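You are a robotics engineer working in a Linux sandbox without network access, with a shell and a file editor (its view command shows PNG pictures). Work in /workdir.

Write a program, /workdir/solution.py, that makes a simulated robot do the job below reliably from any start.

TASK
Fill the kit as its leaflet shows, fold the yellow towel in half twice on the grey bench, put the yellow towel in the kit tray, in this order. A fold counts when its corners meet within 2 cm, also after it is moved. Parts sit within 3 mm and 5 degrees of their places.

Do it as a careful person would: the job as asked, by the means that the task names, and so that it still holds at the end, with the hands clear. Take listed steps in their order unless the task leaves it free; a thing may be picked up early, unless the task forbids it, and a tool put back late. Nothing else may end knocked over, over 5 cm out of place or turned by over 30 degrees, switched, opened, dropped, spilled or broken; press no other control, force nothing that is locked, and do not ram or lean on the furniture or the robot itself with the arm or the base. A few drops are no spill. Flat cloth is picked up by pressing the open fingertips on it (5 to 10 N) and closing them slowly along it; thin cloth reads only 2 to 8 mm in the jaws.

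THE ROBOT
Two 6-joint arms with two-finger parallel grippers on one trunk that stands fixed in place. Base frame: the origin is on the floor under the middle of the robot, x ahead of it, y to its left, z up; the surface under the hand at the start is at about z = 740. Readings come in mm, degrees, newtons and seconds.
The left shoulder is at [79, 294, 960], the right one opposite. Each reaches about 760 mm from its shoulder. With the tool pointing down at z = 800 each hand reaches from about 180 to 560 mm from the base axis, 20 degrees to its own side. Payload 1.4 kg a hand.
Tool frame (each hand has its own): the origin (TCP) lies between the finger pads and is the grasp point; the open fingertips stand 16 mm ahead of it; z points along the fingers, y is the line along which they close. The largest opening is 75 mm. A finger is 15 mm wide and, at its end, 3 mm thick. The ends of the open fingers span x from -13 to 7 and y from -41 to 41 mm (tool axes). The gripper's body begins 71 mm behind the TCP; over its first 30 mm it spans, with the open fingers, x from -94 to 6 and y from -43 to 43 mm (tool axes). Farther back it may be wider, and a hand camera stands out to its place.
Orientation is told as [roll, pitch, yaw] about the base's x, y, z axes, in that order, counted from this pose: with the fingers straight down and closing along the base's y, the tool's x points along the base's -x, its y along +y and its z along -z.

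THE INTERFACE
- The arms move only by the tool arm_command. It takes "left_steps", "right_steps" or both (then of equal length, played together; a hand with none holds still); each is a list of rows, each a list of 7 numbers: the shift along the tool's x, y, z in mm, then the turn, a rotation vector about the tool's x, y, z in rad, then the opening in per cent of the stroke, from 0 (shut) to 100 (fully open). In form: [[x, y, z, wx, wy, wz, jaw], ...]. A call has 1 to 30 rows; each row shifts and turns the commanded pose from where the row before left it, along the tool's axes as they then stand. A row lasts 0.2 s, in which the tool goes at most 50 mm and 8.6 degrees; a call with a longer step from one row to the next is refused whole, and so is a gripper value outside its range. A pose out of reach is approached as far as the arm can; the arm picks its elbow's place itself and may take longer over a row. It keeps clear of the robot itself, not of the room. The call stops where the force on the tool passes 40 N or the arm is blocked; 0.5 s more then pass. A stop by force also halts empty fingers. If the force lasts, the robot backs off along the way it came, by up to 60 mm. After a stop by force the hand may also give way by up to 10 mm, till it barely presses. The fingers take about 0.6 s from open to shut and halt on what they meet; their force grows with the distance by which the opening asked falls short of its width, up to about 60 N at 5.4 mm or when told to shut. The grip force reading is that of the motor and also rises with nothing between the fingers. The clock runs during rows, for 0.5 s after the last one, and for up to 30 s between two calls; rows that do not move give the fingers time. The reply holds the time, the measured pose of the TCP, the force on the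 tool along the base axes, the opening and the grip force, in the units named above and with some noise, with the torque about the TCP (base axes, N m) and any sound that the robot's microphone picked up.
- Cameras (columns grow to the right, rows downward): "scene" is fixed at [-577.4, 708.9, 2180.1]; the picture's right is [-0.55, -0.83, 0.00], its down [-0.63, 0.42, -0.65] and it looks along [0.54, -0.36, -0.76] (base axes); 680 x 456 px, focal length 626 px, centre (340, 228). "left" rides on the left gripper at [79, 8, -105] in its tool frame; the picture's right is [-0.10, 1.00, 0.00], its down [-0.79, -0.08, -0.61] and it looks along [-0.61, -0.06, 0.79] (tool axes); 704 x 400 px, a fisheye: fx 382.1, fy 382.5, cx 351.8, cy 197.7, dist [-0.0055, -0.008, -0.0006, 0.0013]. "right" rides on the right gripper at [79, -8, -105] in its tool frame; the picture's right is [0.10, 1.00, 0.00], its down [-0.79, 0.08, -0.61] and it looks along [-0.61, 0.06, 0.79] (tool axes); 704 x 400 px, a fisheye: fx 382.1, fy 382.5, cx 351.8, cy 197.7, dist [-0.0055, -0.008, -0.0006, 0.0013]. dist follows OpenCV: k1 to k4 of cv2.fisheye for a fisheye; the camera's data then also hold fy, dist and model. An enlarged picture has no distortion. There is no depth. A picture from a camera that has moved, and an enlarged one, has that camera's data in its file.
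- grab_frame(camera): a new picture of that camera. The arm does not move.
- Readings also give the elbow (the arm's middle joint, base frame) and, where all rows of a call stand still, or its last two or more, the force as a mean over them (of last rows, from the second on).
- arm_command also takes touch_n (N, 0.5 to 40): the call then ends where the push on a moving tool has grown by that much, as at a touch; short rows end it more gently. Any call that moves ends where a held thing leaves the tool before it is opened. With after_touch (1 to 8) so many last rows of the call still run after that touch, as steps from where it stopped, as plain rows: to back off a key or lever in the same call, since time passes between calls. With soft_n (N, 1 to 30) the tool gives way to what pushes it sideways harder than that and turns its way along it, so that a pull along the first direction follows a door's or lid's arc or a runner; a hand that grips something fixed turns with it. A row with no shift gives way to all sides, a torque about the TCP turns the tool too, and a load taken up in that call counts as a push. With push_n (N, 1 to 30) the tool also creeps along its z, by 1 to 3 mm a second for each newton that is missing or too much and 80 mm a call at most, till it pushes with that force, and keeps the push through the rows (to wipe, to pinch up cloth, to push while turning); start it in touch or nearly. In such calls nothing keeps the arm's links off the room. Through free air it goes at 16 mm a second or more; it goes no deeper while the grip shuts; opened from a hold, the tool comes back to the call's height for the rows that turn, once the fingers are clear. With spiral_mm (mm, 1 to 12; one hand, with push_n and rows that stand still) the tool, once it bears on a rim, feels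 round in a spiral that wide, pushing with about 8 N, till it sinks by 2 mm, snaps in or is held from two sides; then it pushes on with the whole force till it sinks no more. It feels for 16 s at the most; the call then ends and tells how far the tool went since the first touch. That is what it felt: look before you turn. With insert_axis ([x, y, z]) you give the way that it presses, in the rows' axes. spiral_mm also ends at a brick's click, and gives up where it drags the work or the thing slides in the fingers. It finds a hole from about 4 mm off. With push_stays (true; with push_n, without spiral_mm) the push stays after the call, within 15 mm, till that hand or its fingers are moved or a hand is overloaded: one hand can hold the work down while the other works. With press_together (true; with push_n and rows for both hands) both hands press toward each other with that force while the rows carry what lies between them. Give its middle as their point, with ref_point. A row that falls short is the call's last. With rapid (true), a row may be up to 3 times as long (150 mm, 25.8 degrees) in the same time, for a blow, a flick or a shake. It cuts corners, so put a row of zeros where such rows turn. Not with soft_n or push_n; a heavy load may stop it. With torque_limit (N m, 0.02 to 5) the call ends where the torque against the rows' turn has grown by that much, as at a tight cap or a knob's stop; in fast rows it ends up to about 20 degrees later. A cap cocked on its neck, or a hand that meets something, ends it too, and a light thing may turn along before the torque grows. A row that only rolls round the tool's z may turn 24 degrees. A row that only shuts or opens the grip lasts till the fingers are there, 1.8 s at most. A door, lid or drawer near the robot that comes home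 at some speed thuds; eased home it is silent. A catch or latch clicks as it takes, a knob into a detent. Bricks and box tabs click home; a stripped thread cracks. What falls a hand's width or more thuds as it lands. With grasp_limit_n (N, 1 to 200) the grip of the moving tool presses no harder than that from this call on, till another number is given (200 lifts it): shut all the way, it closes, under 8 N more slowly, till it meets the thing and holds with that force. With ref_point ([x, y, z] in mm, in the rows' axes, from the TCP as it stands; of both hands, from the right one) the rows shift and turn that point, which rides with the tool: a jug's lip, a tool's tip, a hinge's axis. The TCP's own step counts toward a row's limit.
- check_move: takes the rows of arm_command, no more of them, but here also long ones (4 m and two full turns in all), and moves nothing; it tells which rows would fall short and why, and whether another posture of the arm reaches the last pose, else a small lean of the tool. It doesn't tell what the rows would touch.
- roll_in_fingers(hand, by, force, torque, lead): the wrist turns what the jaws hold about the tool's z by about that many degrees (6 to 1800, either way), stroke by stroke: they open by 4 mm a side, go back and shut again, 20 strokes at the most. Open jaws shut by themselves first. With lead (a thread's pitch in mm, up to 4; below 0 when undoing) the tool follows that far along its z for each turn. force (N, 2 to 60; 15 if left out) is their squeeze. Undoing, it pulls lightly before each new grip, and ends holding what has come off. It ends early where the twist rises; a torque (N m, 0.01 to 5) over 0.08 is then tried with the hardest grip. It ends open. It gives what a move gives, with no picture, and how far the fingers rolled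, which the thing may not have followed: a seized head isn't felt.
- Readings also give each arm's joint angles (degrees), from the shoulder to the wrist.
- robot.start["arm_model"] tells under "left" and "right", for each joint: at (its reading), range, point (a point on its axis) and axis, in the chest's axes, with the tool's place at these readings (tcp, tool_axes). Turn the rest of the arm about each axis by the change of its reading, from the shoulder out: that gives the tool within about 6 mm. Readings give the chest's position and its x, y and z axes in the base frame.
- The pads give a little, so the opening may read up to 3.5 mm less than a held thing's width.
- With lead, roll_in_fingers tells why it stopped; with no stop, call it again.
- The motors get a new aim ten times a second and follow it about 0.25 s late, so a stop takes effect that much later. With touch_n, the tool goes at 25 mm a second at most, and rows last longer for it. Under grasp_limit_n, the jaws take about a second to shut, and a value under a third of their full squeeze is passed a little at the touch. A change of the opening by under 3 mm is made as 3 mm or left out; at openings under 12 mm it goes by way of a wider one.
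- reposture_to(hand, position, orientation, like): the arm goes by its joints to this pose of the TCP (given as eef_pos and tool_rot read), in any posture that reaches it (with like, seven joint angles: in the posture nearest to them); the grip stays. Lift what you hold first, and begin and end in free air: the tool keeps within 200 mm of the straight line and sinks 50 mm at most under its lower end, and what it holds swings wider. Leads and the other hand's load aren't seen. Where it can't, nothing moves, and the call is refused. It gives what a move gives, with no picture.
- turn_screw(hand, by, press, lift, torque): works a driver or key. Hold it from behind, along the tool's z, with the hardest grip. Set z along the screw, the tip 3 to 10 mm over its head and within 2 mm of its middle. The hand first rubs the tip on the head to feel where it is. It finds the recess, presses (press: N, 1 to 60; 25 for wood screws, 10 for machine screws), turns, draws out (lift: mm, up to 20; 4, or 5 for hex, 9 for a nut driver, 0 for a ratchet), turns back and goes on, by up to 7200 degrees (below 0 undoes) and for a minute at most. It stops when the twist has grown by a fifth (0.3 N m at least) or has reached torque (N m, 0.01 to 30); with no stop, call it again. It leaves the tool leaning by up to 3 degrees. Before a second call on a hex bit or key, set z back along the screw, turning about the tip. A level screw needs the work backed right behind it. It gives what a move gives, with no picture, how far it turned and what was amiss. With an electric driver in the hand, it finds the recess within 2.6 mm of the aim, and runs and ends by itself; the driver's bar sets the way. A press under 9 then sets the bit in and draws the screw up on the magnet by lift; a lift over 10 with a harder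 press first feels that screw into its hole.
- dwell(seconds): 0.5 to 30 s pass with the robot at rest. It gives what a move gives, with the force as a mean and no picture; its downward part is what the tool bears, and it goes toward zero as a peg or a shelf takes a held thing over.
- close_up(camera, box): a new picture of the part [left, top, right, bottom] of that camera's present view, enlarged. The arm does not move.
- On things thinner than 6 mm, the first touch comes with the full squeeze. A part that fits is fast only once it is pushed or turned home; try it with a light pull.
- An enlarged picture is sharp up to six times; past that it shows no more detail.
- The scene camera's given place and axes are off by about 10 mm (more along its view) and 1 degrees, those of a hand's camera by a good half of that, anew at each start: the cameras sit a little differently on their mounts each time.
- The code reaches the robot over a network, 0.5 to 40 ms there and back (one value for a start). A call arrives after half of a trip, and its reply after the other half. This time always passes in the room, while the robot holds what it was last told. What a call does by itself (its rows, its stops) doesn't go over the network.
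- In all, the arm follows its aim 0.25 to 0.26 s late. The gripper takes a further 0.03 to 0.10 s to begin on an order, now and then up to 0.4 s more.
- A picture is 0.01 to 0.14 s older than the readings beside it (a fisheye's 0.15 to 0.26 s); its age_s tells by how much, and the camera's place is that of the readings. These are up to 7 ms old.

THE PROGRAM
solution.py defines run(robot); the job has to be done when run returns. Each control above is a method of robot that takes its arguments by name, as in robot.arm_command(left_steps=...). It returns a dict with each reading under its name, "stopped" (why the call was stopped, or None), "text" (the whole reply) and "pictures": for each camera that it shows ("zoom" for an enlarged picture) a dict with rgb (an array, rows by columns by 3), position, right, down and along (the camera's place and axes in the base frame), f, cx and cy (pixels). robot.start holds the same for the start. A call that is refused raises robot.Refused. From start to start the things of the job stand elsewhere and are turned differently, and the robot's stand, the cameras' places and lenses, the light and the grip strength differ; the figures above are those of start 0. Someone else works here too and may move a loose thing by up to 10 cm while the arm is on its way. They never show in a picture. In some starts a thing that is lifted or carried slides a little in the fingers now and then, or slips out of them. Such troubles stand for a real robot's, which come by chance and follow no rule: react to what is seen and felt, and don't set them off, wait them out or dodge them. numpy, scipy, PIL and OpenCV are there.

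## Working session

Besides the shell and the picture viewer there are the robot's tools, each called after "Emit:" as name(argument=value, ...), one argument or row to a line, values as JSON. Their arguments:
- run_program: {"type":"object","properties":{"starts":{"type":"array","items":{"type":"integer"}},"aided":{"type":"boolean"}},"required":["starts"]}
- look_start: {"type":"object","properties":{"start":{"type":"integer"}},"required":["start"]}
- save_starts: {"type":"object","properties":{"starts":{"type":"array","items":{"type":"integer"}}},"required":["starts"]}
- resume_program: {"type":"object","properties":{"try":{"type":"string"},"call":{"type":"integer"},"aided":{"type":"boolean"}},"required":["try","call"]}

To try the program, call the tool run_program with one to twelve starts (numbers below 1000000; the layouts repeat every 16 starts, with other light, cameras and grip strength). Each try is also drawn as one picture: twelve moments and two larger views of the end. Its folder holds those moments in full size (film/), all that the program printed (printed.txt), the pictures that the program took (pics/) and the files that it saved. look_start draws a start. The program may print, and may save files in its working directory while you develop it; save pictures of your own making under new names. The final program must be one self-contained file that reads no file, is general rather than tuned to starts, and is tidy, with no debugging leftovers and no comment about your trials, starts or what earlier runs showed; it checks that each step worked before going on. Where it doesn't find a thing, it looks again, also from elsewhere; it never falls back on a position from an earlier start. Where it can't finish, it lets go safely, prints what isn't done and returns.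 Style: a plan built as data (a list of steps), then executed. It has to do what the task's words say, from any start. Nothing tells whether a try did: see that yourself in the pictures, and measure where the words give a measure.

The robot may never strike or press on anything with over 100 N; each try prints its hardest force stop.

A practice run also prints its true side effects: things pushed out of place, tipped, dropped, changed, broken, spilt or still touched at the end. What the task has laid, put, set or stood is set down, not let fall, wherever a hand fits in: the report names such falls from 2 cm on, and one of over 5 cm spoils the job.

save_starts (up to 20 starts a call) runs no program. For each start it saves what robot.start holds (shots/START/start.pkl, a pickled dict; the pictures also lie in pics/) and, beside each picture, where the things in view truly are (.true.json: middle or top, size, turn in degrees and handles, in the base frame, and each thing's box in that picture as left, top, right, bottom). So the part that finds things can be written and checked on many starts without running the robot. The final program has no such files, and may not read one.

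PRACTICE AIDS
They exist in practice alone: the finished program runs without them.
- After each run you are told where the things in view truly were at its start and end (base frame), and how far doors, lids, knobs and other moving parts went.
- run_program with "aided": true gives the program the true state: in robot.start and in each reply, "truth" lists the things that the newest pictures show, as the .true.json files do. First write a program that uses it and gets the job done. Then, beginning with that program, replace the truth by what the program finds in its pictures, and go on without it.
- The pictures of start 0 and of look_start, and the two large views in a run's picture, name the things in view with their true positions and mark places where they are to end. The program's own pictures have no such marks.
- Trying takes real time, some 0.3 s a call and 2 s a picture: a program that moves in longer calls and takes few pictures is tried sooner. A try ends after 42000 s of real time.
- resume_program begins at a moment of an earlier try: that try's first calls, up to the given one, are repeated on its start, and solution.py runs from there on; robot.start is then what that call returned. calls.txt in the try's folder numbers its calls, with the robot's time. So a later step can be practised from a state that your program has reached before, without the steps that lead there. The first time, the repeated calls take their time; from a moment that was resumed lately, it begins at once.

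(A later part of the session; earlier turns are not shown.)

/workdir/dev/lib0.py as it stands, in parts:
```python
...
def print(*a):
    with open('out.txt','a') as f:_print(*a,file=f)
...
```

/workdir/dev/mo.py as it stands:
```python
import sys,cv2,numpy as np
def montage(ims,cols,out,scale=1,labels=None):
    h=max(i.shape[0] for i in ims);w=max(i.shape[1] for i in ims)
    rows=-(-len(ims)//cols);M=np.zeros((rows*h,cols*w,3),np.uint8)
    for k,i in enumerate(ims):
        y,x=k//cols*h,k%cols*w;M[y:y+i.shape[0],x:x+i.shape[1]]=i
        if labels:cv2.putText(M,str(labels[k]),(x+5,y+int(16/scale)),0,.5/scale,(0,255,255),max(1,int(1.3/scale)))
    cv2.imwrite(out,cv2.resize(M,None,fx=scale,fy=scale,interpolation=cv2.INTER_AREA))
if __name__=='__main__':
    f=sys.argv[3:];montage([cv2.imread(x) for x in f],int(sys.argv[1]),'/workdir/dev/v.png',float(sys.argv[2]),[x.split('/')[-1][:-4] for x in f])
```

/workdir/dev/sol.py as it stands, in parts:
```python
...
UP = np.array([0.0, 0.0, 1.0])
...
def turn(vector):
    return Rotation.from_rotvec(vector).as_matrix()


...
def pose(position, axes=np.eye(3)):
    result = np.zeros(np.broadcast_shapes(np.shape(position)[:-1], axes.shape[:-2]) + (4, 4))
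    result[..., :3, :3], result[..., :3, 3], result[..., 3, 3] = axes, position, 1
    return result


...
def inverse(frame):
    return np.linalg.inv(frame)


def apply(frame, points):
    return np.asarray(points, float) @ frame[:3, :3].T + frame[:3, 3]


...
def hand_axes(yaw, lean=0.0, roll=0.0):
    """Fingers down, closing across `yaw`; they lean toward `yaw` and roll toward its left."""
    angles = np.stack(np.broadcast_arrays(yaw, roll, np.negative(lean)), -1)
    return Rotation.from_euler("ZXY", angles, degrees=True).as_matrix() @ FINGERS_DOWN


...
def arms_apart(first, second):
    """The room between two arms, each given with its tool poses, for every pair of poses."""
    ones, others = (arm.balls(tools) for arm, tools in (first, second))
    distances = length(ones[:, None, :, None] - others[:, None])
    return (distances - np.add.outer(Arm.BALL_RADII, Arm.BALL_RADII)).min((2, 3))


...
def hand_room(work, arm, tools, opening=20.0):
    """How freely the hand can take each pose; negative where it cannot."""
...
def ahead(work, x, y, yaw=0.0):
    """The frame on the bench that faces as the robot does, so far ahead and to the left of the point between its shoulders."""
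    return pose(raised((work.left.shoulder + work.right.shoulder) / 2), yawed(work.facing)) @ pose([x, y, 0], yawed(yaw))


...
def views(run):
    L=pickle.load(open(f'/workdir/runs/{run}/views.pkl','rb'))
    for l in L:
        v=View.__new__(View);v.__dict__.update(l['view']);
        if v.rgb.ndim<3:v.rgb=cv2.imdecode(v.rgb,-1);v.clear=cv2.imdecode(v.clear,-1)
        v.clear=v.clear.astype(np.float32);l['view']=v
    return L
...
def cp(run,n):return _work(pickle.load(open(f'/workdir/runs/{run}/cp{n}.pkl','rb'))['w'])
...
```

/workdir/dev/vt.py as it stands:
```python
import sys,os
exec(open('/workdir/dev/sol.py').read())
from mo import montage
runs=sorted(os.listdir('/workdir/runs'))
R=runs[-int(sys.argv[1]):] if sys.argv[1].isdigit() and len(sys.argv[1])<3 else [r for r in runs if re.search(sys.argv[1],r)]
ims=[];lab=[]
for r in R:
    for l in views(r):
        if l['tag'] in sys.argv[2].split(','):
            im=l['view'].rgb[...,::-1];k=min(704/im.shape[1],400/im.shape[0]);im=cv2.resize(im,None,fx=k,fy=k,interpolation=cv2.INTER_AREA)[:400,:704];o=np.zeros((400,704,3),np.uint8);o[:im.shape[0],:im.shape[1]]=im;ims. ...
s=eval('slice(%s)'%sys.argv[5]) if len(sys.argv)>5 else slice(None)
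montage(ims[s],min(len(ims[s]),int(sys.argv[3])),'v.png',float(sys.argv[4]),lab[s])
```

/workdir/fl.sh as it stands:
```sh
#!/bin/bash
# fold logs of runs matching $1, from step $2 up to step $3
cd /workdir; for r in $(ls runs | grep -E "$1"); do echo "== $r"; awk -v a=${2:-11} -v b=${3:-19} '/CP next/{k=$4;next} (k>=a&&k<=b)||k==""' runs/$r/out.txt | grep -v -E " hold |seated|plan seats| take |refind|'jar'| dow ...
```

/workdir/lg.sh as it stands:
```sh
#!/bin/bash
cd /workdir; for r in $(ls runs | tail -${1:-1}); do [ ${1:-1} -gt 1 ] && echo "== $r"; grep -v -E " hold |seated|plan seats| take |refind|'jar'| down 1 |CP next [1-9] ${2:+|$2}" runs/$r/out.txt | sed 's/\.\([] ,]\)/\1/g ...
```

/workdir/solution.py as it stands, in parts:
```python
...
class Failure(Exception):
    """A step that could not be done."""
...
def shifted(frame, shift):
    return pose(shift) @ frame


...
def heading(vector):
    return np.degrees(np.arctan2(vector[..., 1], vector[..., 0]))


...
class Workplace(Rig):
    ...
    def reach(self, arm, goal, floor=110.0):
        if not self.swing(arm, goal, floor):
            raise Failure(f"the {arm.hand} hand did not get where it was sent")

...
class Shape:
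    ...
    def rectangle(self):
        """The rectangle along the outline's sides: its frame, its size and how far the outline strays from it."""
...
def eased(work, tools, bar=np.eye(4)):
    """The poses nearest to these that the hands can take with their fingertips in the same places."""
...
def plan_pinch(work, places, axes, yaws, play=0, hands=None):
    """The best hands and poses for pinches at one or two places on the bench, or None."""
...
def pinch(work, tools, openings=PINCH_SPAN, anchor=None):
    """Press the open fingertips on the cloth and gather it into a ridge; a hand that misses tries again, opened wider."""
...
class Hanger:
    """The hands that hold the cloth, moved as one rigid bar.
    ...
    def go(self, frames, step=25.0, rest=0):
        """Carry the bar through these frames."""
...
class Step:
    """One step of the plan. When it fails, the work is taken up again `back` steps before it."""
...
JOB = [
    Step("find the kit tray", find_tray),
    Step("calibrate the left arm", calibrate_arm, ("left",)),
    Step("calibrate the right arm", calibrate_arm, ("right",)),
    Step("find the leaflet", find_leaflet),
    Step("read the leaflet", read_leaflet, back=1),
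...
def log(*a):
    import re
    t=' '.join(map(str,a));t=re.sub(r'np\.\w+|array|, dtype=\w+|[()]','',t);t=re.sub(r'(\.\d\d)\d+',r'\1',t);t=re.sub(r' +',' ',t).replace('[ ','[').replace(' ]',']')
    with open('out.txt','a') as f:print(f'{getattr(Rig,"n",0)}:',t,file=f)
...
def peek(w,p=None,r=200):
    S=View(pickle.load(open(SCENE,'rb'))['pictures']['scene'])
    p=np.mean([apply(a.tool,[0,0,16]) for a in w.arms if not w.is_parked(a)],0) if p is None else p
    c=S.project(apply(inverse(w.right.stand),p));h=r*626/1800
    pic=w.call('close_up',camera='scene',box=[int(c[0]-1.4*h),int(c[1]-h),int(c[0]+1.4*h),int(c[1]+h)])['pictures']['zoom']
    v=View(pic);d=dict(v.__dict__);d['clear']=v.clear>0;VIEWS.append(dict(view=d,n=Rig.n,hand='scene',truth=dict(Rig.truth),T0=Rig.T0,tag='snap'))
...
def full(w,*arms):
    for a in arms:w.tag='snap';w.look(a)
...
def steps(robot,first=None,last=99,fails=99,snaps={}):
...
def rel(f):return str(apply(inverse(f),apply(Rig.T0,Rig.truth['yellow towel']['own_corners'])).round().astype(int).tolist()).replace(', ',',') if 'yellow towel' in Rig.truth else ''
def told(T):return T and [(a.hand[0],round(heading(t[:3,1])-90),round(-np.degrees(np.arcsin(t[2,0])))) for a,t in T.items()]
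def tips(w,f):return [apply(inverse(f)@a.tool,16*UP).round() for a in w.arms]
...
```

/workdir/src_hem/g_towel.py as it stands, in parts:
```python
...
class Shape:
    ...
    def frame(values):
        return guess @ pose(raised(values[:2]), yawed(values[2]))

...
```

```bash
cd /workdir; python3 sm.py ^134
```

```text
134_start0 .26 T .32 T .34 H251 .64 H236 .95 H243 .86 H246 .87 H244 <<328:towel does not lie open yet>> .84 H256 .95 H247 .94 H261 .95 F1@433(157x332/3 e6,32) F2@458(171x155/4 e29) TRAY@496(172x155/17 e44) t2062
134_start1 .28 T .44 H184 .79 H201 .89 x H253 .92 H250 .94 F1@327(153x334/12 e10,15) F2@352(189x167/32 e13,50) <<355:the towel's corners do not meet>> .28 T .37 H204 .45 H166 .39 Rb H209 .85 H220 .94 H231 .97 H245 <<520:towel does not lie open yet>> .95 H198 .96 H239 .98 H241 .95 H241 .98 H244 .9 H234 .96 F1@693(169x317/12 e14,54) <<694:the towel's corners do not meet>> t3067
134_start10 .27 T .57 H259 .67 H222 .95 H242 .99 F1@314(158x334/6 e3,5) Rb F2@340(176x159/7 e26) TRAY@377(173x153/13 e44) t1367
134_start11 .26 T .77 H185 .88 H256 .94 F1@291(156x343/26 e9,21) <<292:the towel's corners do not meet>> .48 H239 .44 H269 .51 H234 .47 H242 .54 H227 .8 H243 .96 H246 <<462:towel does not lie open yet>> .96 x H263 .94 H261 .94 H237 .98 H253 .93 H241 .98 x H265 .94 H275 <<645:towel does not lie open yet>> t2751
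134_start12 .26 T .48 H196 .51 H217 .83 H230 .92 H225 .95 H230 .97 F1@340(167x315/4 e5,28) F2@366(169x171/25 e6,57) <<370:the towel's corners do not meet>> .28 T .36 H226 .51 H249 .67 x H233 .95 x H255 .92 H249 .96 H249 <<552:towel does not lie open yet>> .96 H244 .89 H241 .97 x H264 .98 H260 .97 F1@694(157x337/3 e17,27) Rb <<707:not get where they were sent>> Rb t3219
134_start13 .27 T .42 H283 .63 H228 .97 F1@303(165x314/6 e3,4) F2@329(175x183/31 e6,96) <<332:the towel's corners do not meet>> .29 T .38 H228 .46 H329 .67 H221 .93 H242 .94 H254 .94 H250 <<503:towel does not lie open yet>> .97 H256 .97 x H263 .94 x H256 .88 H257 .84 x H261 .85 H273 .54 H131 <<695:towel does not lie open yet>> t3011
134_start14 .24 T .49 H198 .91 H245 .92 H250 .98 F1@305(156x339/11 e8,18) <<307:the doubled towel cannot be reached>> F1@311(156x337/13 e8,18) <<312:the towel's corners do not meet>> .49 x H258 .44 H256 .49 H260 .98 F1@411(157x338/5 e6,12) <<413:the doubled towel cannot be reached>> t1570
134_start15 .25 T .39 H220 .58 H219 .96 F1@299(166x316/3 e3,8) F2@323(187x180/34 e10,82) <<327:the towel's corners do not meet>> .3 T .38 H270 .38 H224 .38 H272 .47 H158 .49 H238 .55 H245 <<494:towel does not lie open yet>> .59 H303 .61 H216 .96 H249 .87 H258 .96 F1@618(157x331/7 e14,21) F2@644(167x170/40 e5,77) <<647:the towel's corners do not meet>> t2952
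134_start3 <<268:that is left can be reached>> <<310:that is left can be reached>> .26 T .59 H215 .92 x H276 .96 F1@715(151x332/21 e9,61) <<716:the towel's corners do not meet>> t1550
134_start4 .29 T .67 H226 .91 H277 .85 x H258 .96 F1@307(156x330/23 e7,68) <<308:the towel's corners do not meet>> .47 H287 .52 H189 .41 H235 .58 H274 .57 H217 .95 Rb R R <<445:not get where they were sent>> .45 H260 .41 H310 .47 H215 .51 H227 .94 H228 .93 F1@602(176x322/14 e33,46) <<603:the towel's corners do not meet>> t2646
134_start6 .25 T .47 H241 .58 H234 .95 Ra F1@264(158x335/3 e7,12) F2@289(170x158/6 e20) <<310:did not catch the folded towel>> F2@315(167x149/8 e36) <<337:did not catch the folded towel>> F2@343(172x134/14 e28) <<346:the towel's corners do not meet>> t1261
134_start7 .24 T .39 H186 .46 H270 .68 x H250 .9 H282 .29 T .31 T <<381:towel does not lie open yet>> .38 H281 .56 H193 .89 H236 .96 H247 .98 F1@507(155x340/9 e10,23) <<509:the doubled towel cannot be reached>> F1@513(155x340/8 e10,23) F2@538(195x179/29 e6,22) <<541:the towel's corners do not meet>> t2129
```

```bash
cd /workdir; ./fl.sh '^134_start(0|1|6|7|10|12|13|15)$' 13 14 'free|FAIL|cal|real' 175; cd dev;  python3 vt.py '^134_start(6|10|13|15)$' snap,close,slant 6 0.4
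```

```text
== 134_start0
443: pinch 'r',58,0.0,0.1,3.8 'l',46,0.7,0.5,11.8
444: wad 3.4
444: F2 ['r',22,33,'l',22,-18] [[52,1,4],[-62,0,4]] [[81,149,2],[82,144,7],[62,-150,12],[49,-126,5]]
448: hung 3.4/36.7N z152 3.8/11.9N z159 [152,54,2] [[-5,-9,1],[38,-29,5],[23,-35,15]] SPREAD 48
450: laid 3.4/36.7N z16 3.8/12.2N z10 [97,78,1] [[-16,15,0],[-12,-4,18],[-7,-10,20]] SPREAD 33
458: shape 0.25 [-17 48] -29 [171 155] 4 [3,5,2,2] [97,79,1] [[-16,14,0],[-13,-7,19],[-9,-3,22]] SPREAD 29
== 134_start1
336: pinch 'r',58,-0.3,-0.5,6.0 'l',46,0.0,0.2,2.5
336: F2 ['r',21,30,'l',21,-18] [[50,2,5],[-66,-1,4]] [[76,-144,4],[55,-157,1],[63,161,1],[78,136,3]]
340: hung 2.3/11.8N z161 3.2/10.4N z159 [[216,55,17],[165,-61,1],[117,28,1],[201,34,9]]
342: laid 2.3/12.2N z11 3.5/10.9N z14 [[132,95,3],[134,-14,1],[112,31,1],[120,89,1]]
352: shape 0.29 [40 42] -29 [189 167] 32 [[132,95,3],[135,-14,1],[112,31,1],[120,89,1]]
== 134_start10
323: REACH ["right hand n: row 6 row 6: the arm would meet the robot's body; short by 3.0 mm and 0.0 degrees"]
325: pinch 'r',58,-0.1,-0.0,3.2 'l',46,0.4,0.1,4.8
325: F2 ['r',21,30,'l',21,-18] [[51,1,5],[-69,-1,3]] [[74,-149,5],[73,-148,3],[67,149,1],[68,141,1]]
329: hung 4.6/7.1N z158 3.2/10.5N z159 [172,210,1] [[10,-10,4],[12,-3,8],[-6,-8,9]] SPREAD 19
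331: laid 5.1/9.6N z17 3.2/10.6N z10 [111,226,2] [[-17,13,2],[-1,-8,8],[-1,-5,9]] SPREAD 27
340: shape 0.26 [1 203] -31 [176 159] 7 [7,-1,6,3] [112,223,1] [[-16,14,3],[-5,5,9],[-2,-7,10]] SPREAD 26
== 134_start12
350: pinch 'r',58,-0.0,0.1,10.4 'l',46,0.3,0.5,16.3
351: wad 3.1 2.4
351: F2 ['r',22,24,'l',22,-18] [[57,3,5],[-72,2,3]] [[76,145,3],[79,-133,5],[75,-147,1],[54,130,4]]
355: hung 2.4/30.9N z147 3.6/33.4N z152 [[208,151,2],[247,138,14],[147,38,1],[131,114,13]]
357: laid 2.4/30.9N z10 3.6/34.1N z10 [[136,193,1],[130,190,3],[92,73,15],[91,129,1]]
366: shape 0.28 [36 150] -28 [169 171] 25 [8,8,17,2] [[135,194,1],[131,190,3],[93,73,15],[91,129,1]]
704: pinch 'r',58,0.2,0.1,3.7 'l',46,0.2,0.3,2.7
704: F2 ['r',22,48,'l',22,-9] [[54,-1,4],[-66,-1,4]] [[61,163,1],[64,144,15],[68,-152,2],[47,-140,3]]
707: REACH ["right hand n: row 2 row 2: the arm would meet the robot's body; short by 8.0 mm and 3.0 degrees"]
710: REACH ["right hand n: row 1 row 1: the arm would meet the robot's body; short by 13.0 mm and 0.0 degrees"]
== 134_start13
313: pinch 'r',58,0.1,0.4,8.9 'l',46,0.7,1.4,2.6
314: wad 3.3
314: F2 ['r',21,24,'l',21,-18] [[57,1,3],[-73,2,3]] [[68,137,8],[79,-138,2],[73,-146,1],[63,143,10]]
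318: hung 2.6/11.4N z151 3.0/37.7N z151 [[163,101,13],[186,86,16],[142,4,1],[52,51,11]]
320: laid 2.6/11.8N z6 3.3/37.9N z12 [[85,139,1],[89,136,2],[97,32,1],[5,59,1]]
329: shape 0.29 [-7 93] -28 [175 183] 31 [[85,139,1],[90,136,3],[98,32,1],[5,59,1]]
== 134_start15
309: pinch 'r',58,0.4,0.4,4.9 'l',46,0.5,0.3,2.3
309: F2 ['r',23,45,'l',23,-6] [[57,-1,1],[-69,-1,5]] [[81,133,7],[77,-135,5],[70,-156,1],[67,149,7]]
313: hung 2.3/23.9N z149 4.9/8.3N z149 [[96,165,13],[149,144,22],[66,99,1],[-3,126,7]]
315: laid 2.3/23.7N z4 4.9/9.5N z14 [[36,198,1],[35,190,7],[46,91,17],[-20,137,1]]
323: shape 0.29 [-58 142] -28 [187 180] 34 [[36,198,1],[36,190,7],[48,92,11],[-20,137,1]]
629: pinch 'r',58,0.6,0.4,5.9 'l',46,0.3,0.5,2.7
629: F2 ['r',21,45,'l',21,-6] [[52,-1,1],[-66,0,4]] [[72,148,6],[59,155,10],[67,-160,1],[72,-146,13]]
633: hung 2.5/12.6N z155 5.8/6.3N z156 [[106,150,3],[6,119,14],[54,90,1],[152,137,17]]
635: laid 2.5/12.2N z3 5.9/6.2N z15 [[42,181,6],[-13,123,6],[18,56,24],[43,182,11]]
641: RESYNC 14.07,1.74
644: shape 0.27 [-68 142] -26 [167 170] 40 [[42,182,6],[-14,123,6],[22,56,20],[42,182,11]]
== 134_start6
274: pinch 'r',58,0.4,0.1,3.3 'l',46,-0.3,0.1,3.5
274: F2 ['r',21,45,'l',21,-9] [[55,0,6],[-62,-1,5]] [[79,-146,10],[73,-157,1],[76,148,1],[73,146,6]]
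278: hung 3.5/12.0N z161 3.3/10.4N z159 [157,242,1] [[7,5,2],[-7,7,6],[29,-3,14]] SPREAD 38
280: laid 3.7/12.7N z11 3.3/11.0N z11 [80,280,1] [[13,-15,2],[10,-4,2],[7,-5,8]] SPREAD 20
289: shape 0.25 [-19 247] -31 [170 158] 6 [5,1,6,7] [81,279,1] [[13,-15,2],[9,-4,2],[7,-5,7]] SPREAD 20
315: shape 0.23 [-36 236] -45 [167 149] 8 [10,12,5,4] [70,240,1] [[6,-19,2],[8,-7,2],[-2,10,21]] SPREAD 36
343: shape 0.21 [-45 249] -37 [172 134] 14 [6,13,5,1] [54,255,1] [[9,-18,2],[9,-6,2],[1,3,18]] SPREAD 28
== 134_start7
523: pinch 'r',58,0.1,0.0,4.4 'l',46,0.6,0.3,2.7
523: F2 ['r',21,45,'l',21,-6] [[56,-1,2],[-64,-1,4]] [[74,-152,9],[69,-156,1],[44,167,1],[67,147,1]]
527: hung 2.7/12.1N z159 4.4/10.8N z161 [[135,41,14],[51,12,1],[39,21,1],[114,30,10]]
529: laid 2.7/12.3N z5 4.4/10.9N z15 [[48,81,6],[44,0,1],[32,19,1],[43,75,5]]
538: shape 0.29 [-55 30] -27 [195 179] 29 [19,13,25,2] [[46,81,5],[44,0,1],[32,19,1],[43,75,5]]
```

View /workdir/dev/v.png

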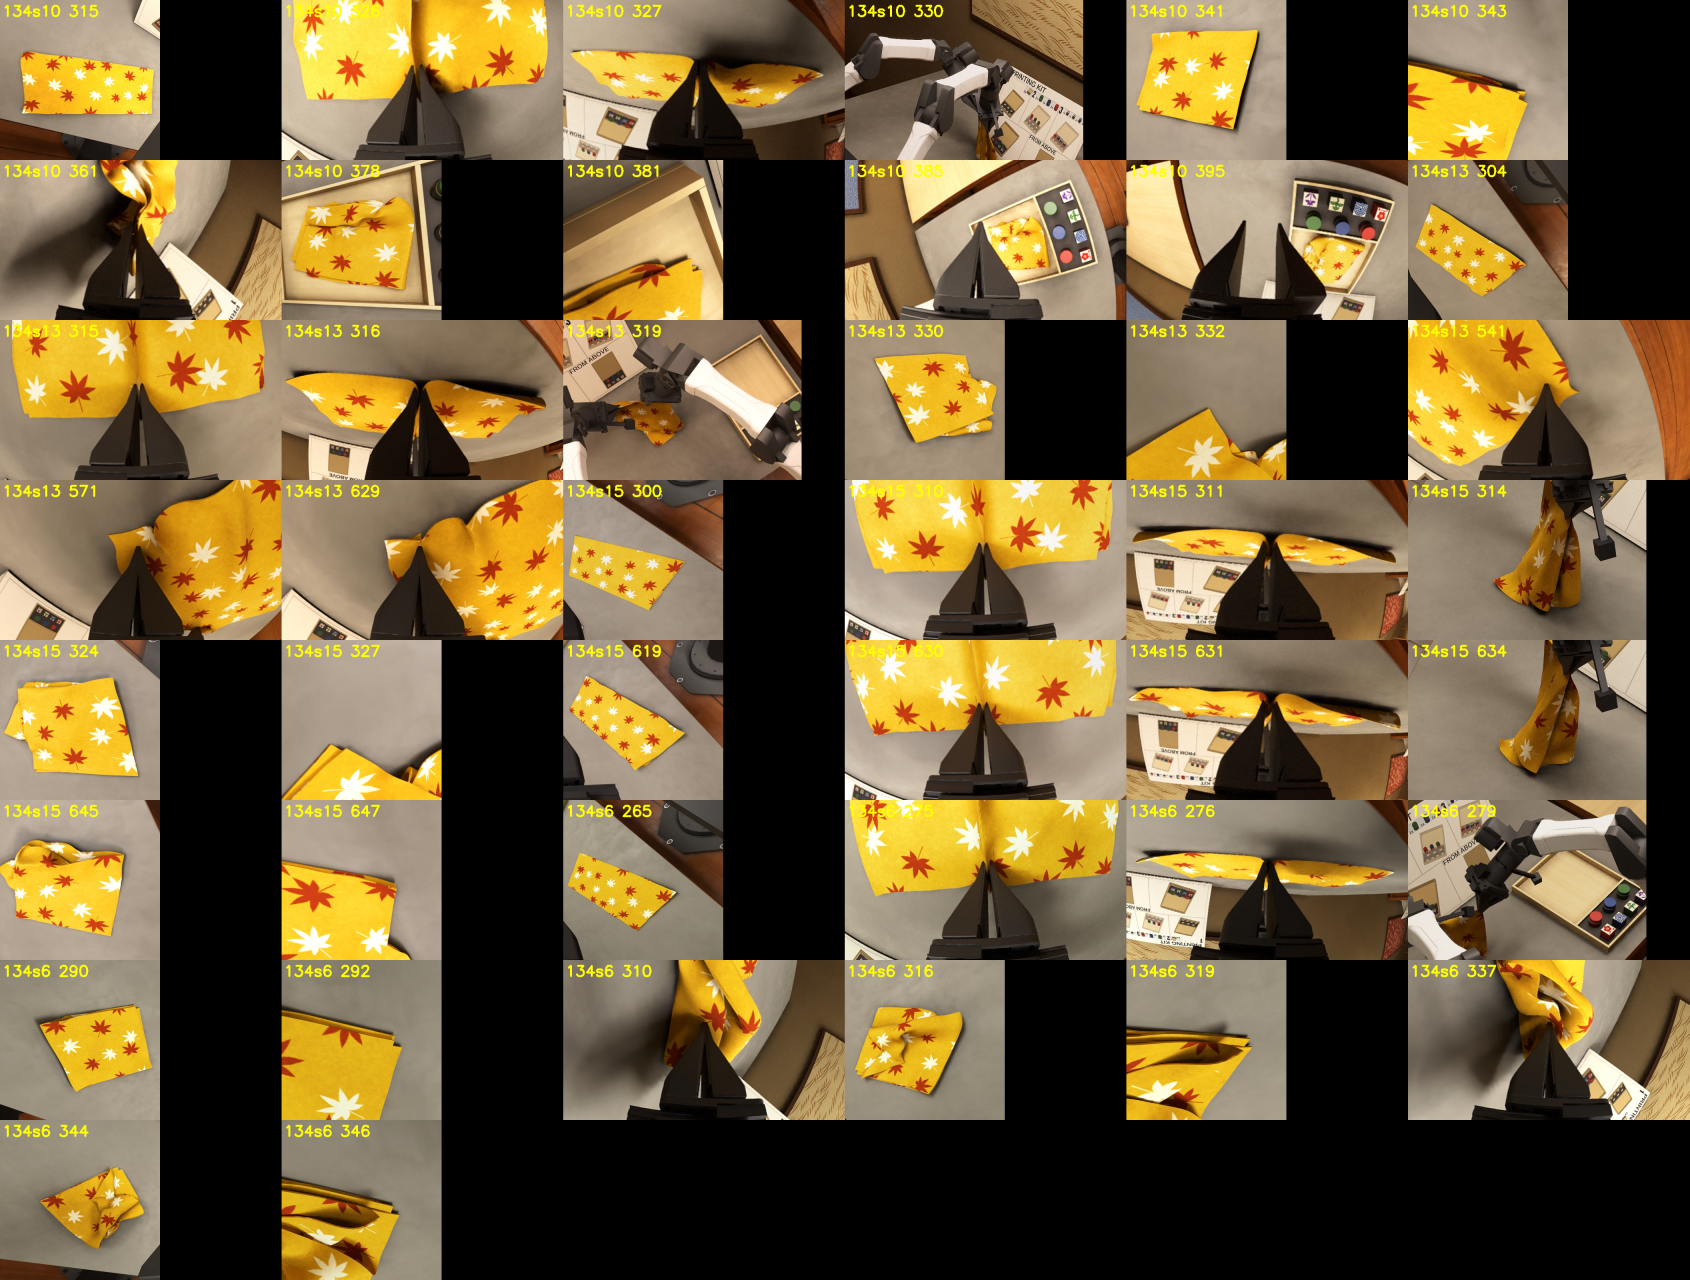

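```bash
cd /workdir; sed -n '/^def fold_again/,/^def check/p' src_hem/i_fold.py; grep -n "^def \|    def " src_hem/h_cloth.py | cut -c1-110; sed -n '/^def fold_again/,/^def check/p' runs/110_start0/solution.py; for r in 107_start0 108_start0 109_start0 110_start0 111_start0 115_start0 117_start0; do echo == $r; grep -v -E "CP next|clamp|STOP|real" runs/$r/out.txt | tail -7 | sed 's/\.\([] ,]\)/\1/g' | cut -c1-140; done
```

```text
def fold_again(work):
    """Turn the doubled towel's right end over onto its left end with the left hand, and stroke it flat."""
    (left, right), (frame, (width, depth), _) = work.arms, work.towel.rectangle()
    end, guess = (frame @ pose([0, side * depth / 2, 0], yawed(-90 * side)) for side in (1, -1))
    yaw, line, half = heading(frame[:3, 0]), 15, depth / 2
    tools, cost = cheapest({left: pinches(work, left, apply(guess, [16, -line, 0]), yaw + 90, yaw, 3)})
    if cost >= IMPOSSIBLE:
        raise Failure("the towel's right end cannot be reached")
    hover(work, tools, 60)
    work.tag = ''
    hem = lying_end(work, guess, width, [work.look(left)])
    pinch(work, {left: shifted(tools[left], apply(hem - guess, [0, -line, 0]))}, frame[:3, 3])
    log(tips(work, hem)[0], rel(hem))
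    work.expect_towel(end, [-30, -width / 2 - 30], [200, width / 2 + 30])
    work.towel_size = np.array([width, half])
    x, y, _ = apply(inverse(hem) @ left.tool, FINGERTIP * UP)
    arc = []
    for angle in range(160, -1, -20):
        along, up = toward(angle) * [half - x, half - x - 27]
        arc.append(end @ pose([half - along, 6 - y, 10 + up], hand_axes(90, 8 + angle / 15, angle / 4 - 45)))
    work.move({left: [eased(work, {left: tip @ pose(-FINGERTIP * UP)})[left] for tip in arc]}, 15, 2)
    work.settle({left: left.aim}, 2, 2)
    log(tips(work, end)[0], left.width, rel(end))
    if not has_cloth(left):
        raise Failure("the towel slipped from the fingers")
    pin = apply(end, [half - 34, line, 0])
    hold_down(work, right, pin)
    full(work, right)
    work_jaws(work, [left], [12, 18, 18], end[:3, 3] - 500 * UP)
    work.move({left: [shifted(left.tool, x * end[:3, 0] + z * UP) for x, z in ((-45, 18), (-50, 50))]}, step=10)
    log(rel(end))
    full(work, right)
    for goal in apply(end, [[-25, line, 0], [-20, 20 - width / 2, 0], [-20, width / 2 - 14, 0]]):
        stroke(work, left, pin + 45 * unit(goal - pin), goal)
        log(rel(end))
    rise(work, work.arms)


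def check_fold(work, layers):
12:def tip_pose(place, axes):
18:def hand_room(work, arm, tools, opening=20.0):
29:def cheapest(choices):
40:def crowding(room):
45:def eased(work, tools, bar=np.eye(4)):
59:def pinches(work, arm, place, axes, yaws, tilt=0.0):
71:def plan_pinch(work, places, axes, yaws, play=0, hands=None):
83:def has_cloth(arm):
87:def hover(work, tools, opening):
99:def pinch(work, tools, anchor=None):
114:def work_jaws(work, arms, openings, anchor=None):
124:def unpinch(work, middle):
134:def rise(work, arms):
142:def fingertip(work, arm, point):
148:def hold_down(work, arm, point):
157:def stroke(work, arm, start, end):
164:def smooth(work, end, width):
175:def take_crease(work):
210:    def __init__(self, work, arms, trailing):
220:    def place(self):
224:    def loaded(self):
227:    def go(self, frames, step=25.0, rest=0):
237:    def widen(self, distance):
240:    def tighten(self):
253:    def lay(self, end, hang, spare=0.0):
267:def pat(work, corner, sweep=False):
def fold_again(work):
    """Hold the doubled towel's left end down, draw its right end over onto it, and stroke it flat."""
    (left, right), (frame, (width, depth), _) = work.arms, work.towel.rectangle()
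    end, yaw, line = frame @ pose([0, depth / 2, 0], yawed(-90)), heading(frame[:3, 0]), 15
    guess = end @ pose([depth, 0, 0], yawed(180))
    tools, cost = cheapest({right: pinches(work, right, apply(guess, [16, -line, 0]), yaw + 90, yaw, 3)})
    if cost >= IMPOSSIBLE:
        raise Failure("the towel's right end cannot be reached")
    hover(work, eased(work, {right: shifted(tools[right], (46 - depth) * end[:3, 0] + 20 * UP)}), 60)
    work.tag = 'snap'
    end = lying_end(work, end, width, [work.look(right)])
    log(rel(end))
    work.move({right: [shifted(tools[right], 75 * UP)]}, rest=2)
    hem = lying_end(work, guess, width, [work.look(right)])
    log(rel(hem))
    hold_down(work, left, apply(end, [12, line - 28, 0]))
    pinch(work, {right: hem @ inverse(guess) @ tools[right]}, frame[:3, 3])
    log(tips(work, hem), rel(hem))
    taken = right.tool @ pose(FINGERTIP * UP)
    x, y, _ = apply(inverse(hem), taken[:3, 3])
    turned = end @ pose([x - OVERLAP, -y, 0], hand_axes(90, 8, 14))
    arc = [at_height(blend(taken, turned, share), z) @ pose(-FINGERTIP * UP)
           for share, z in ((0.02, 30), (0.15, 72), (0.35, 92), (0.55, 92), (0.75, 62), (0.9, 26), (1, 14))]
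    work.move({right: [eased(work, {right: tool})[right] for tool in arc]}, 15, 2)
    work.settle({right: right.aim})
    say(work, 'over')
    log(tips(work, end), rel(end))
    full(work, left, right)
    if not has_cloth(right):
        raise Failure("the towel slipped from the fingers")
    work.expect_towel(end, [-30, -width / 2 - 30], [200, width / 2 + 30])
    work.towel_size = np.array([width, depth / 2])
    work_jaws(work, [right], [12, 20, 20], end[:3, 3])
    work.move({right: [shifted(right.tool, 12 * end[:3, 0] + 45 * UP)]}, step=10)
    log(tips(work, end), rel(end))
    pin = apply(end, [depth / 2 - 36, line, 0])
    hold_down(work, right, pin)
    work.move({left: [left.tool, shifted(left.tool, 50 * UP - 25 * end[:3, 0])]}, step=12)
    log(tips(work, end), rel(end))
    full(work, left)
    for goal in apply(end, [[-20, line, 0], [-15, 20 - width / 2, 0], [-15, width / 2 - 14, 0]]):
        stroke(work, left, pin + 45 * unit(goal - pin), goal)
        log(rel(end))
    rise(work, work.arms)


def check_fold(work, layers):
== 107_start0
424: turned 30.0, 202 4.4, 39 [119,33,1] [[-6,2,2],[4,-26,4],[3,-19,6]] SPREAD 30
427: out 30.0, 202 20.2, 90 [126,-219,6] [[-2,-5,2],[6,-30,4],[8,-31,8]] SPREAD 33
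430: shape 0.27 [54 -312] 2 [161 175] 6 [10, 4, 7, 6] [126,-219,6] [[-2,-5,2],[6,-30,4],[8,-31,8]] SPREAD 33
434: pat 30.0, 202 0.0, 9 [125,-220,6] [[-1,-5,1],[7,-29,4],[9,-30,8]] SPREAD 32
438: shape 0.27 [53 -311] 2 [160 174] 6 [8, 3, 7, 5] [126,-220,6] [[-2,-4,2],[6,-30,4],[8,-30,8]] SPREAD 32
441: refind [6.5 -298.4 0.5] -0.73
450: refind [-5.4 -3.3 0.1] 1.33
== 108_start0
392: lying end [-5.5 -5.8 3.2] 4348 0.38 0.00 [74 81.3 0]
392: short 24.69 [70 15 14] 3.8 [[4,79,4],[5,84,1],[108,67,10],[93,65,35]]
400: stroked 0.0, 46 0.0, 2 [82,253,1] [[-5,1,2],[1,-53,2],[0,-35,6]] SPREAD 54
402: stroked 0.0, 46 0.0, 2 [81,254,1] [[-6,0,2],[1,-52,4],[-7,-31,9]] SPREAD 53
404: stroked 0.0, 46 0.0, 2 [82,254,1] [[-6,2,2],[1,-54,2],[-6,-25,8]] SPREAD 56
406: risen 0.0, 107 0.0, 69 [82,253,1] [[-6,3,2],[1,-54,2],[-6,-24,8]] SPREAD 57
413: shape 0.27 [0 170] -2 [155 175] 6 [4, 2, 0, 3] [82,253,1] [[-6,3,2],[1,-54,2],[-6,-24,8]] SPREAD 57
== 109_start0
396: lying end [-5 -17.1 6.3] 5150 0.42 0.02 [71.3 213.2 0]
396: short 25.63 [49 14 9] 2.8 [[4,75,3],[0,79,1],[42,47,42],[58,59,19]]
404: stroked 0.0, 42 0.0, 3 [65,383,1] [[-6,-1,2],[-10,-9,3],[-4,-17,10]] SPREAD 20
406: stroked 0.0, 44 0.0, 3 [61,383,1] [[-6,0,2],[-10,-9,3],[-14,-13,13]] SPREAD 23
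408: stroked 0.0, 41 0.0, 3 [60,386,1] [[-6,0,2],[-10,-6,3],[-12,-10,7]] SPREAD 17
410: risen 0.0, 96 0.0, 77 [60,386,1] [[-6,0,2],[-10,-6,3],[-12,-10,8]] SPREAD 18
416: shape 0.26 [-21 306] -1 [156 169] 3 [4, 3, 4, 3] [60,386,1] [[-6,0,2],[-10,-6,3],[-12,-10,8]] SPREAD 18
== 110_start0
406: [[-5,69,3],[-1,75,1],[8,68,7],[-2,64,6]]
408: stroked 0.0, 44 0.0, 3 [73,193,1] [[-6,3,2],[-11,0,4],[-14,-9,6]] SPREAD 18
408: [[-5,67,3],[-2,73,1],[7,59,7],[-2,62,5]]
410: stroked 0.0, 46 0.0, 3 [73,193,1] [[-6,4,2],[-10,2,4],[-8,-5,7]] SPREAD 12
410: [[-6,67,3],[-2,73,1],[3,65,8],[-4,63,5]]
412: risen 0.0, 105 0.0, 72 [73,193,1] [[-6,4,2],[-10,2,3],[-8,-5,7]] SPREAD 12
417: shape 0.26 [-2 108] 3 [156 169] 5 [3, 3, 4, 3] [73,193,1] [[-6,4,2],[-10,2,3],[-8,-5,7]] SPREAD 12
== 111_start0
409: stroked 0.0, 43 0.0, 2 [60,301,1] [[-5,0,3],[16,-18,6],[1,1,9]] SPREAD 28
409: [[-6,62,4],[-6,67,1],[12,82,7],[-7,68,10]]
411: stroked 0.0, 42 0.0, 2 [60,303,1] [[-5,0,2],[25,-20,4],[2,2,10]] SPREAD 36
411: [[-8,62,3],[-8,67,1],[13,91,5],[-10,69,11]]
413: risen 0.0, 94 0.0, 70 [60,303,1] [[-5,0,2],[25,-20,3],[2,2,10]] SPREAD 36
420: shape 0.27 [-7 218] 2 [165 167] 14 [15, 7, 8, 4] [60,303,1] [[-5,0,2],[25,-20,3],[2,2,10]] SPREAD 36
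420: FAIL check the second fold the towel's corners do not meet
== 115_start0
414: [[-1,64,3],[0,69,1],[3,76,10],[-18,57,7]]
417: stroked 0.0, 43 0.0, 2 [59,295,1] [[-6,1,3],[18,-12,6],[-10,4,8]] SPREAD 32
417: [[-1,60,4],[0,66,1],[13,84,7],[-4,56,9]]
420: stroked 0.0, 42 0.0, 2 [58,298,1] [[-6,1,1],[16,0,1],[-11,4,4]] SPREAD 27
420: [[-4,59,2],[-3,65,1],[-2,81,2],[-7,54,5]]
423: risen 0.0, 96 0.0, 70 [58,298,1] [[16,0,0],[-6,1,1],[-11,4,5]] SPREAD 28
429: shape 0.24 [-10 218] 0 [158 157] 9 [11, 2, -1, 2] [58,298,1] [[16,0,0],[-6,1,1],[-11,4,5]] SPREAD 28
== 117_start0
405: [[27,75,2],[29,80,1],[5,72,2],[6,68,1]]
407: stroked 0.0, 45 0.0, 2 [78,208,1] [[-14,25,0],[-6,2,1],[-17,26,8]] SPREAD 32
407: [[27,74,2],[29,80,1],[3,63,9],[4,66,1]]
409: stroked 0.0, 46 0.0, 3 [78,208,1] [[-14,32,0],[-5,2,1],[-15,35,3]] SPREAD 38
409: [[27,75,2],[29,80,1],[-6,65,4],[-3,66,1]]
411: risen 0.0, 104 0.0, 72 [78,208,1] [[-14,32,0],[-5,2,1],[-16,35,3]] SPREAD 39
416: shape 0.28 [-4 148] 3 [158 179] 8 [4, 4, 7, 2] [78,208,1] [[-14,32,0],[-5,2,1],[-16,35,3]] SPREAD 39
```

```bash
cd /workdir/dev; cat > vi.py <<'EOF'
import sys
exec(open('/workdir/dev/sol.py').read())
from mo import montage
ims=[];lab=[]
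for a in sys.argv[3:]:
    r,ns=a.split(':');r=r.replace('s','_start')
    for l in views(r):
        if str(l['n']) in ns.split(','):
            im=l['view'].rgb[...,::-1];k=min(704/im.shape[1],560/im.shape[0]);im=cv2.resize(im,None,fx=k,fy=k,interpolation=cv2.INTER_AREA)[:560,:704];o=np.zeros((560,704,3),np.uint8);o[:im.shape[0],:im.shape[1]]=im;ims.append(o);lab.append(f"{a.split(':')[0]} {l['n']}")
montage(ims,int(sys.argv[1]),'v.png',float(sys.argv[2]),lab)
EOF
python3 vi.py 3 0.8 134s10:341,343 134s6:292,337 134s0:461 134s13:571
```

```text
(no output)
```

View /workdir/dev/v.png

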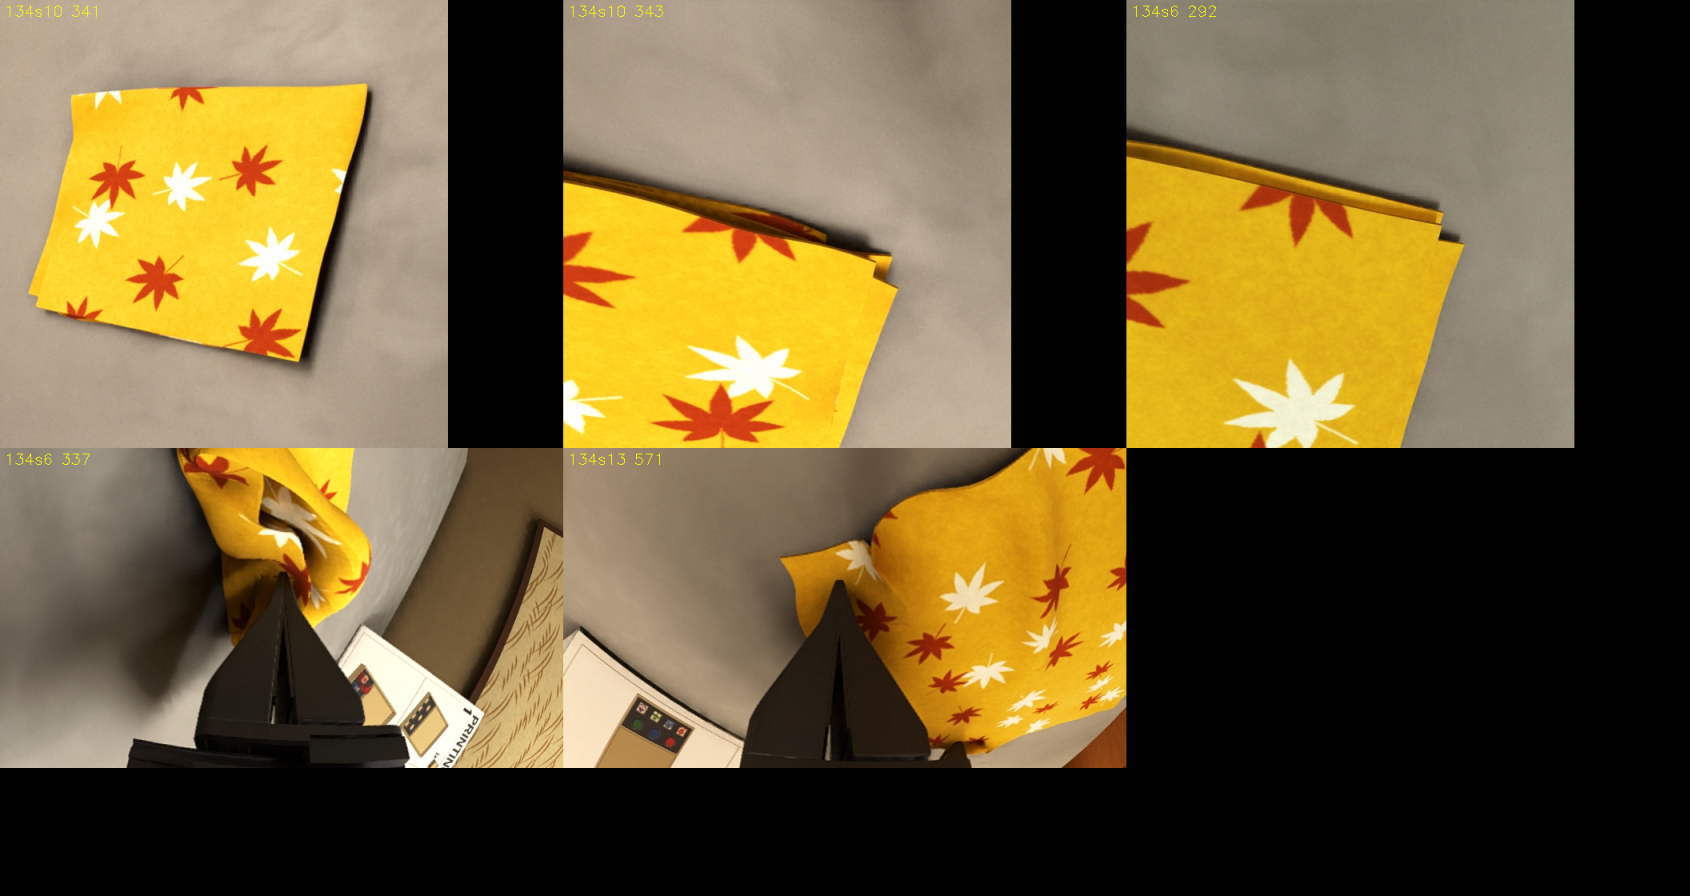

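```bash
cd /workdir/dev; grep "CP next 1[1-3]" ../runs/134_start10/out.txt; cat > q4.py <<'EOF'
exec(open('sol.py').read())
w=cp('134_start10',291) if 0 else None
import glob,re
n=[int(l.split(':')[0]) for l in open('../runs/134_start10/out.txt') if 'CP next 11' in l][0]
w=cp('134_start10',n)
print(np.degrees(w.left.limits).round(),apply(inverse(ahead(w,0,0)),[w.leaflet[0][:3,3],w.tray[:3,3]]),w.leaflet[1])
TI=np.arange(-60,61,5)
def hand(arm,end,y,st,leans=range(-40,65,5)):
    # lean>0: fingers point toward the other hand
    out=[]
    for yaw,lean in itertools.product((90,-90),leans):
        ax=hand_axes(yaw,-lean*np.sign(y*yaw));T=[];P=[]
        for x,z,t in st:
            p=end@pose([x,y,z],turn(np.radians(-TI)[:,None]*[0,1,0])@ax)@pose(-16*UP)
            c=abs(TI-t)*(.3+t/40)+1000*(hand_room(w,arm,p)<=2);k=np.argmin(c);T.append((TI[k],c[k]));P.append(p[k])
        out.append((sum(c for _,c in T)/2+abs(lean)*.5,yaw,lean,[int(t) for t,_ in T],np.array(P)))
    return sorted(out,key=lambda o:o[0])
def pair(end,span,st):
    best=(1e9,)
    for s in (1,-1):
        A=hand(w.left,end,s*span/2,st)[:12];B=hand(w.right,end,-s*span/2,st)[:12]
        for a,b in itertools.product(A,B):
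            c=a[0]+b[0]
            if c<min(best[0],450) and np.diag(arms_apart((w.left,a[4]),(w.right,b[4]))).min()>25:best=(round(c),s,a[1:4],b[1:4])
    return best
if __name__=='__main__':
  st=((215,150,0),(140,115,5),(75,58,22),(0,9,40))
  for tr,x,y in [(90,365,0),(90,365,60),(105,365,0),(105,365,60),(105,415,60),(120,400,0),(120,400,60),(135,420,40),(180,430,0),(200,430,0),(160,430,0),(75,365,-40),(60,340,-60),(45,320,-60)]:
    print(tr,x,y,pair(ahead(w,x,y,tr),230,st))
EOF
time python3 q4.py
```

```text
292: CP next 11 spread_towel t 546.2 867
308: CP next 12 fold_once t 597.5 972
316: CP next 13 check_fold t 621.6 987
[[-148. -178.  -12.  -74.  -88. -118.]
 [ 173.   28.  161.  102.   88.  118.]] [[ 566.6 -123.8    0. ]
 [ 379.6 -396.3    0. ]] 214.0
90 365 0 (59, 1, (90, 15, [60, 50, 35, 40]), (-90, -25, [50, 35, 20, 40]))
90 365 60 (1000000000.0,)
105 365 0 (1000000000.0,)
105 365 60 (1000000000.0,)
105 415 60 (76, -1, (-90, -5, [-5, -10, -15, -25]), (-90, 5, [35, 20, 20, 40]))
120 400 0 (53, -1, (-90, -15, [0, 5, 10, -5]), (-90, 20, [0, 5, 20, 40]))
120 400 60 (47, -1, (-90, -20, [0, 5, 20, 5]), (-90, 25, [0, 5, 20, 40]))
135 420 40 (43, -1, (-90, -5, [0, 5, 10, -5]), (-90, 10, [0, 5, 20, 40]))
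180 430 0 (42, -1, (-90, 10, [15, 5, 20, 20]), (90, 10, [15, 5, 20, 20]))
200 430 0 (43, -1, (90, 20, [0, 5, 20, 35]), (90, 0, [0, 5, 15, 0]))
160 430 0 (42, -1, (90, 0, [0, 5, 15, 0]), (-90, 25, [0, 5, 20, 40]))
75 365 -40 (43, 1, (-90, 15, [0, 5, 20, 20]), (-90, -10, [55, 40, 20, 40]))
60 340 -60 (36, 1, (-90, 10, [0, 5, 20, 15]), (-90, 0, [50, 30, 20, 40]))
45 320 -60 (29, 1, (-90, 10, [0, 5, 20, 20]), (-90, 0, [40, 20, 20, 40]))
real	0m11.815s
user	0m11.851s
sys	0m0.076s
```

```bash
cd /workdir; cat > dev/m5.py <<'EOF'
def fold_again(work):
    left,right=work.arms
    frame, (width, depth), _ = work.towel.rectangle()
    yaw = heading(frame[:3, 0])
    tools = plan_pinch(work, apply(frame, [[16 - width / 2, 0, 0], [width / 2 - 24, 0, 0]]), [yaw + 90] * 2, [yaw] * 2)
    pinch(work, {right:tools[right]}, 58)
    log('F2', told(tools), tips(work, frame)[1], rel(frame))
    left.jaw=60
    work.reach(left,eased(work,{left:shifted(tools[left],70*UP+40*frame[:3,0]+60*frame[:3,1])})[left])
    h=Hanger(work,[right],yaw);f0=h.frame
    for x,z in ((0,8),(0,35),(0,65),(-30,65),(-30,95),(-50,20)):
        h.go([f0@pose([x,0,z])],8,2)
        log(x,z,right.width,rel(frame));full(work,left);peek(work,frame[:3,3],130)
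    raise Failure('end')
JOB[13]=Step('f',fold_again)
def let_go(w):pass
@guarded
def run(robot):steps(robot,fails=1)
EOF
./mk.sh dev/m5.py; sed -i "s#^SCENE=.*#SCENE='/workdir/shots/10/start.pkl'#" solution.py
```

```text
(no output)
```

Emit:
resume_program(
  try="134_start10",
  call=316,
  aided=true,
)

```text
start 10: the program ran to its end; ended at 670 s after 30 calls; force stops 0; side effects: kit towel is still touched; picture: runs/135_start10/film.png
truly, at the start (base frame, mm): red plum stamp middle [310.0, -403.0, 760.0], turned -28.0 degrees; blue wave stamp middle [598.0, -376.0, 760.0], turned -109.0 degrees; green pine stamp middle [544.0, -471.0, 760.0], turned -115.0 degrees; purple iris stamp middle [427.0, -497.0, 760.0], turned 57.0 degrees; red ink jar middle [487.0, -341.0, 760.0], turned 179.0 degrees; blue ink jar middle [467.0, -406.0, 760.0], turned -47.0 degrees; green ink jar middle [683.0, -385.0, 760.0], turned 134.0 degrees; yellow towel middle [446.0, 258.0, 761.0], its own corners [[474.0, 273.0, 741.0], [459.0, 171.0, 755.0], [434.0, 174.0, 765.0], [379.0, 389.0, 741.0]], 27% lying open; grey bench top [585.0, 30.0, 740.0], turned 90.0 degrees; kit tray top [499.0, -155.0, 745.0], turned 90.0 degrees; kit tray middle [445.0, -155.0, 753.0], turned -90.0 degrees
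truly, at the end (base frame, mm): red plum stamp middle [316.0, -317.0, 765.0], turned -90.0 degrees; blue wave stamp middle [316.0, -369.0, 765.0], turned -90.0 degrees; green pine stamp middle [315.0, -421.0, 765.0], turned -90.0 degrees; purple iris stamp middle [314.0, -473.0, 765.0], turned -90.0 degrees; red ink jar middle [367.0, -331.0, 765.0], turned 133.0 degrees; blue ink jar middle [366.0, -395.0, 765.0], turned -108.0 degrees; green ink jar middle [365.0, -459.0, 765.0], turned 117.0 degrees; yellow towel middle [348.0, 82.0, 747.0], its own corners [[457.0, 2.0, 745.0], [456.0, 3.0, 743.0], [376.0, 218.0, 741.0], [379.0, 215.0, 741.0]], 36% lying open; grey bench top [585.0, 30.0, 740.0], turned 90.0 degrees; kit tray top [505.0, -396.0, 745.0], turned 90.0 degrees; kit leaflet middle [728.0, -120.0, 873.0], turned -89.0 degrees
```

```bash
cd /workdir; ./lg.sh; cd dev; python3 vt.py 1 snap 4 0.6
```

```text
324: REACH ["right hand n: row 7 row 7: the arm would meet the robot's body; short by 5.0 mm and 1.0 degrees"]
325: STOP stopped in row 10 right hand: the held thing left the tool; the commanded pose is now the measured one
326: pinch 'r', 58, -0.0, 0.0, 3.5
326: F2 ['r', 21, 30, 'l', 21, -18] [-70 -1 3] [[55,-167,5],[55,-166,4],[55,163,1],[58,159,1]]
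328: 0 8 3.5 [[55,-167,6],[55,-166,4],[55,162,1],[57,158,1]]
331: 0 35 3.5 [[53,-163,6],[52,-161,4],[52,158,1],[54,154,1]]
334: 0 65 3.5 [[44,-151,6],[44,-150,4],[42,146,1],[44,143,1]]
337: -30 65 3.5 [[39,-131,6],[38,-130,4],[37,126,1],[38,121,1]]
340: -30 95 3.5 [[20,-115,6],[20,-114,4],[20,113,1],[22,109,1]]
343: -50 20 3.5 [[20,-116,5],[19,-115,3],[20,114,1],[22,111,1]]
345: FAIL f end
346: CP next 13 fold_again t 669.5 805
346: real time 805
```

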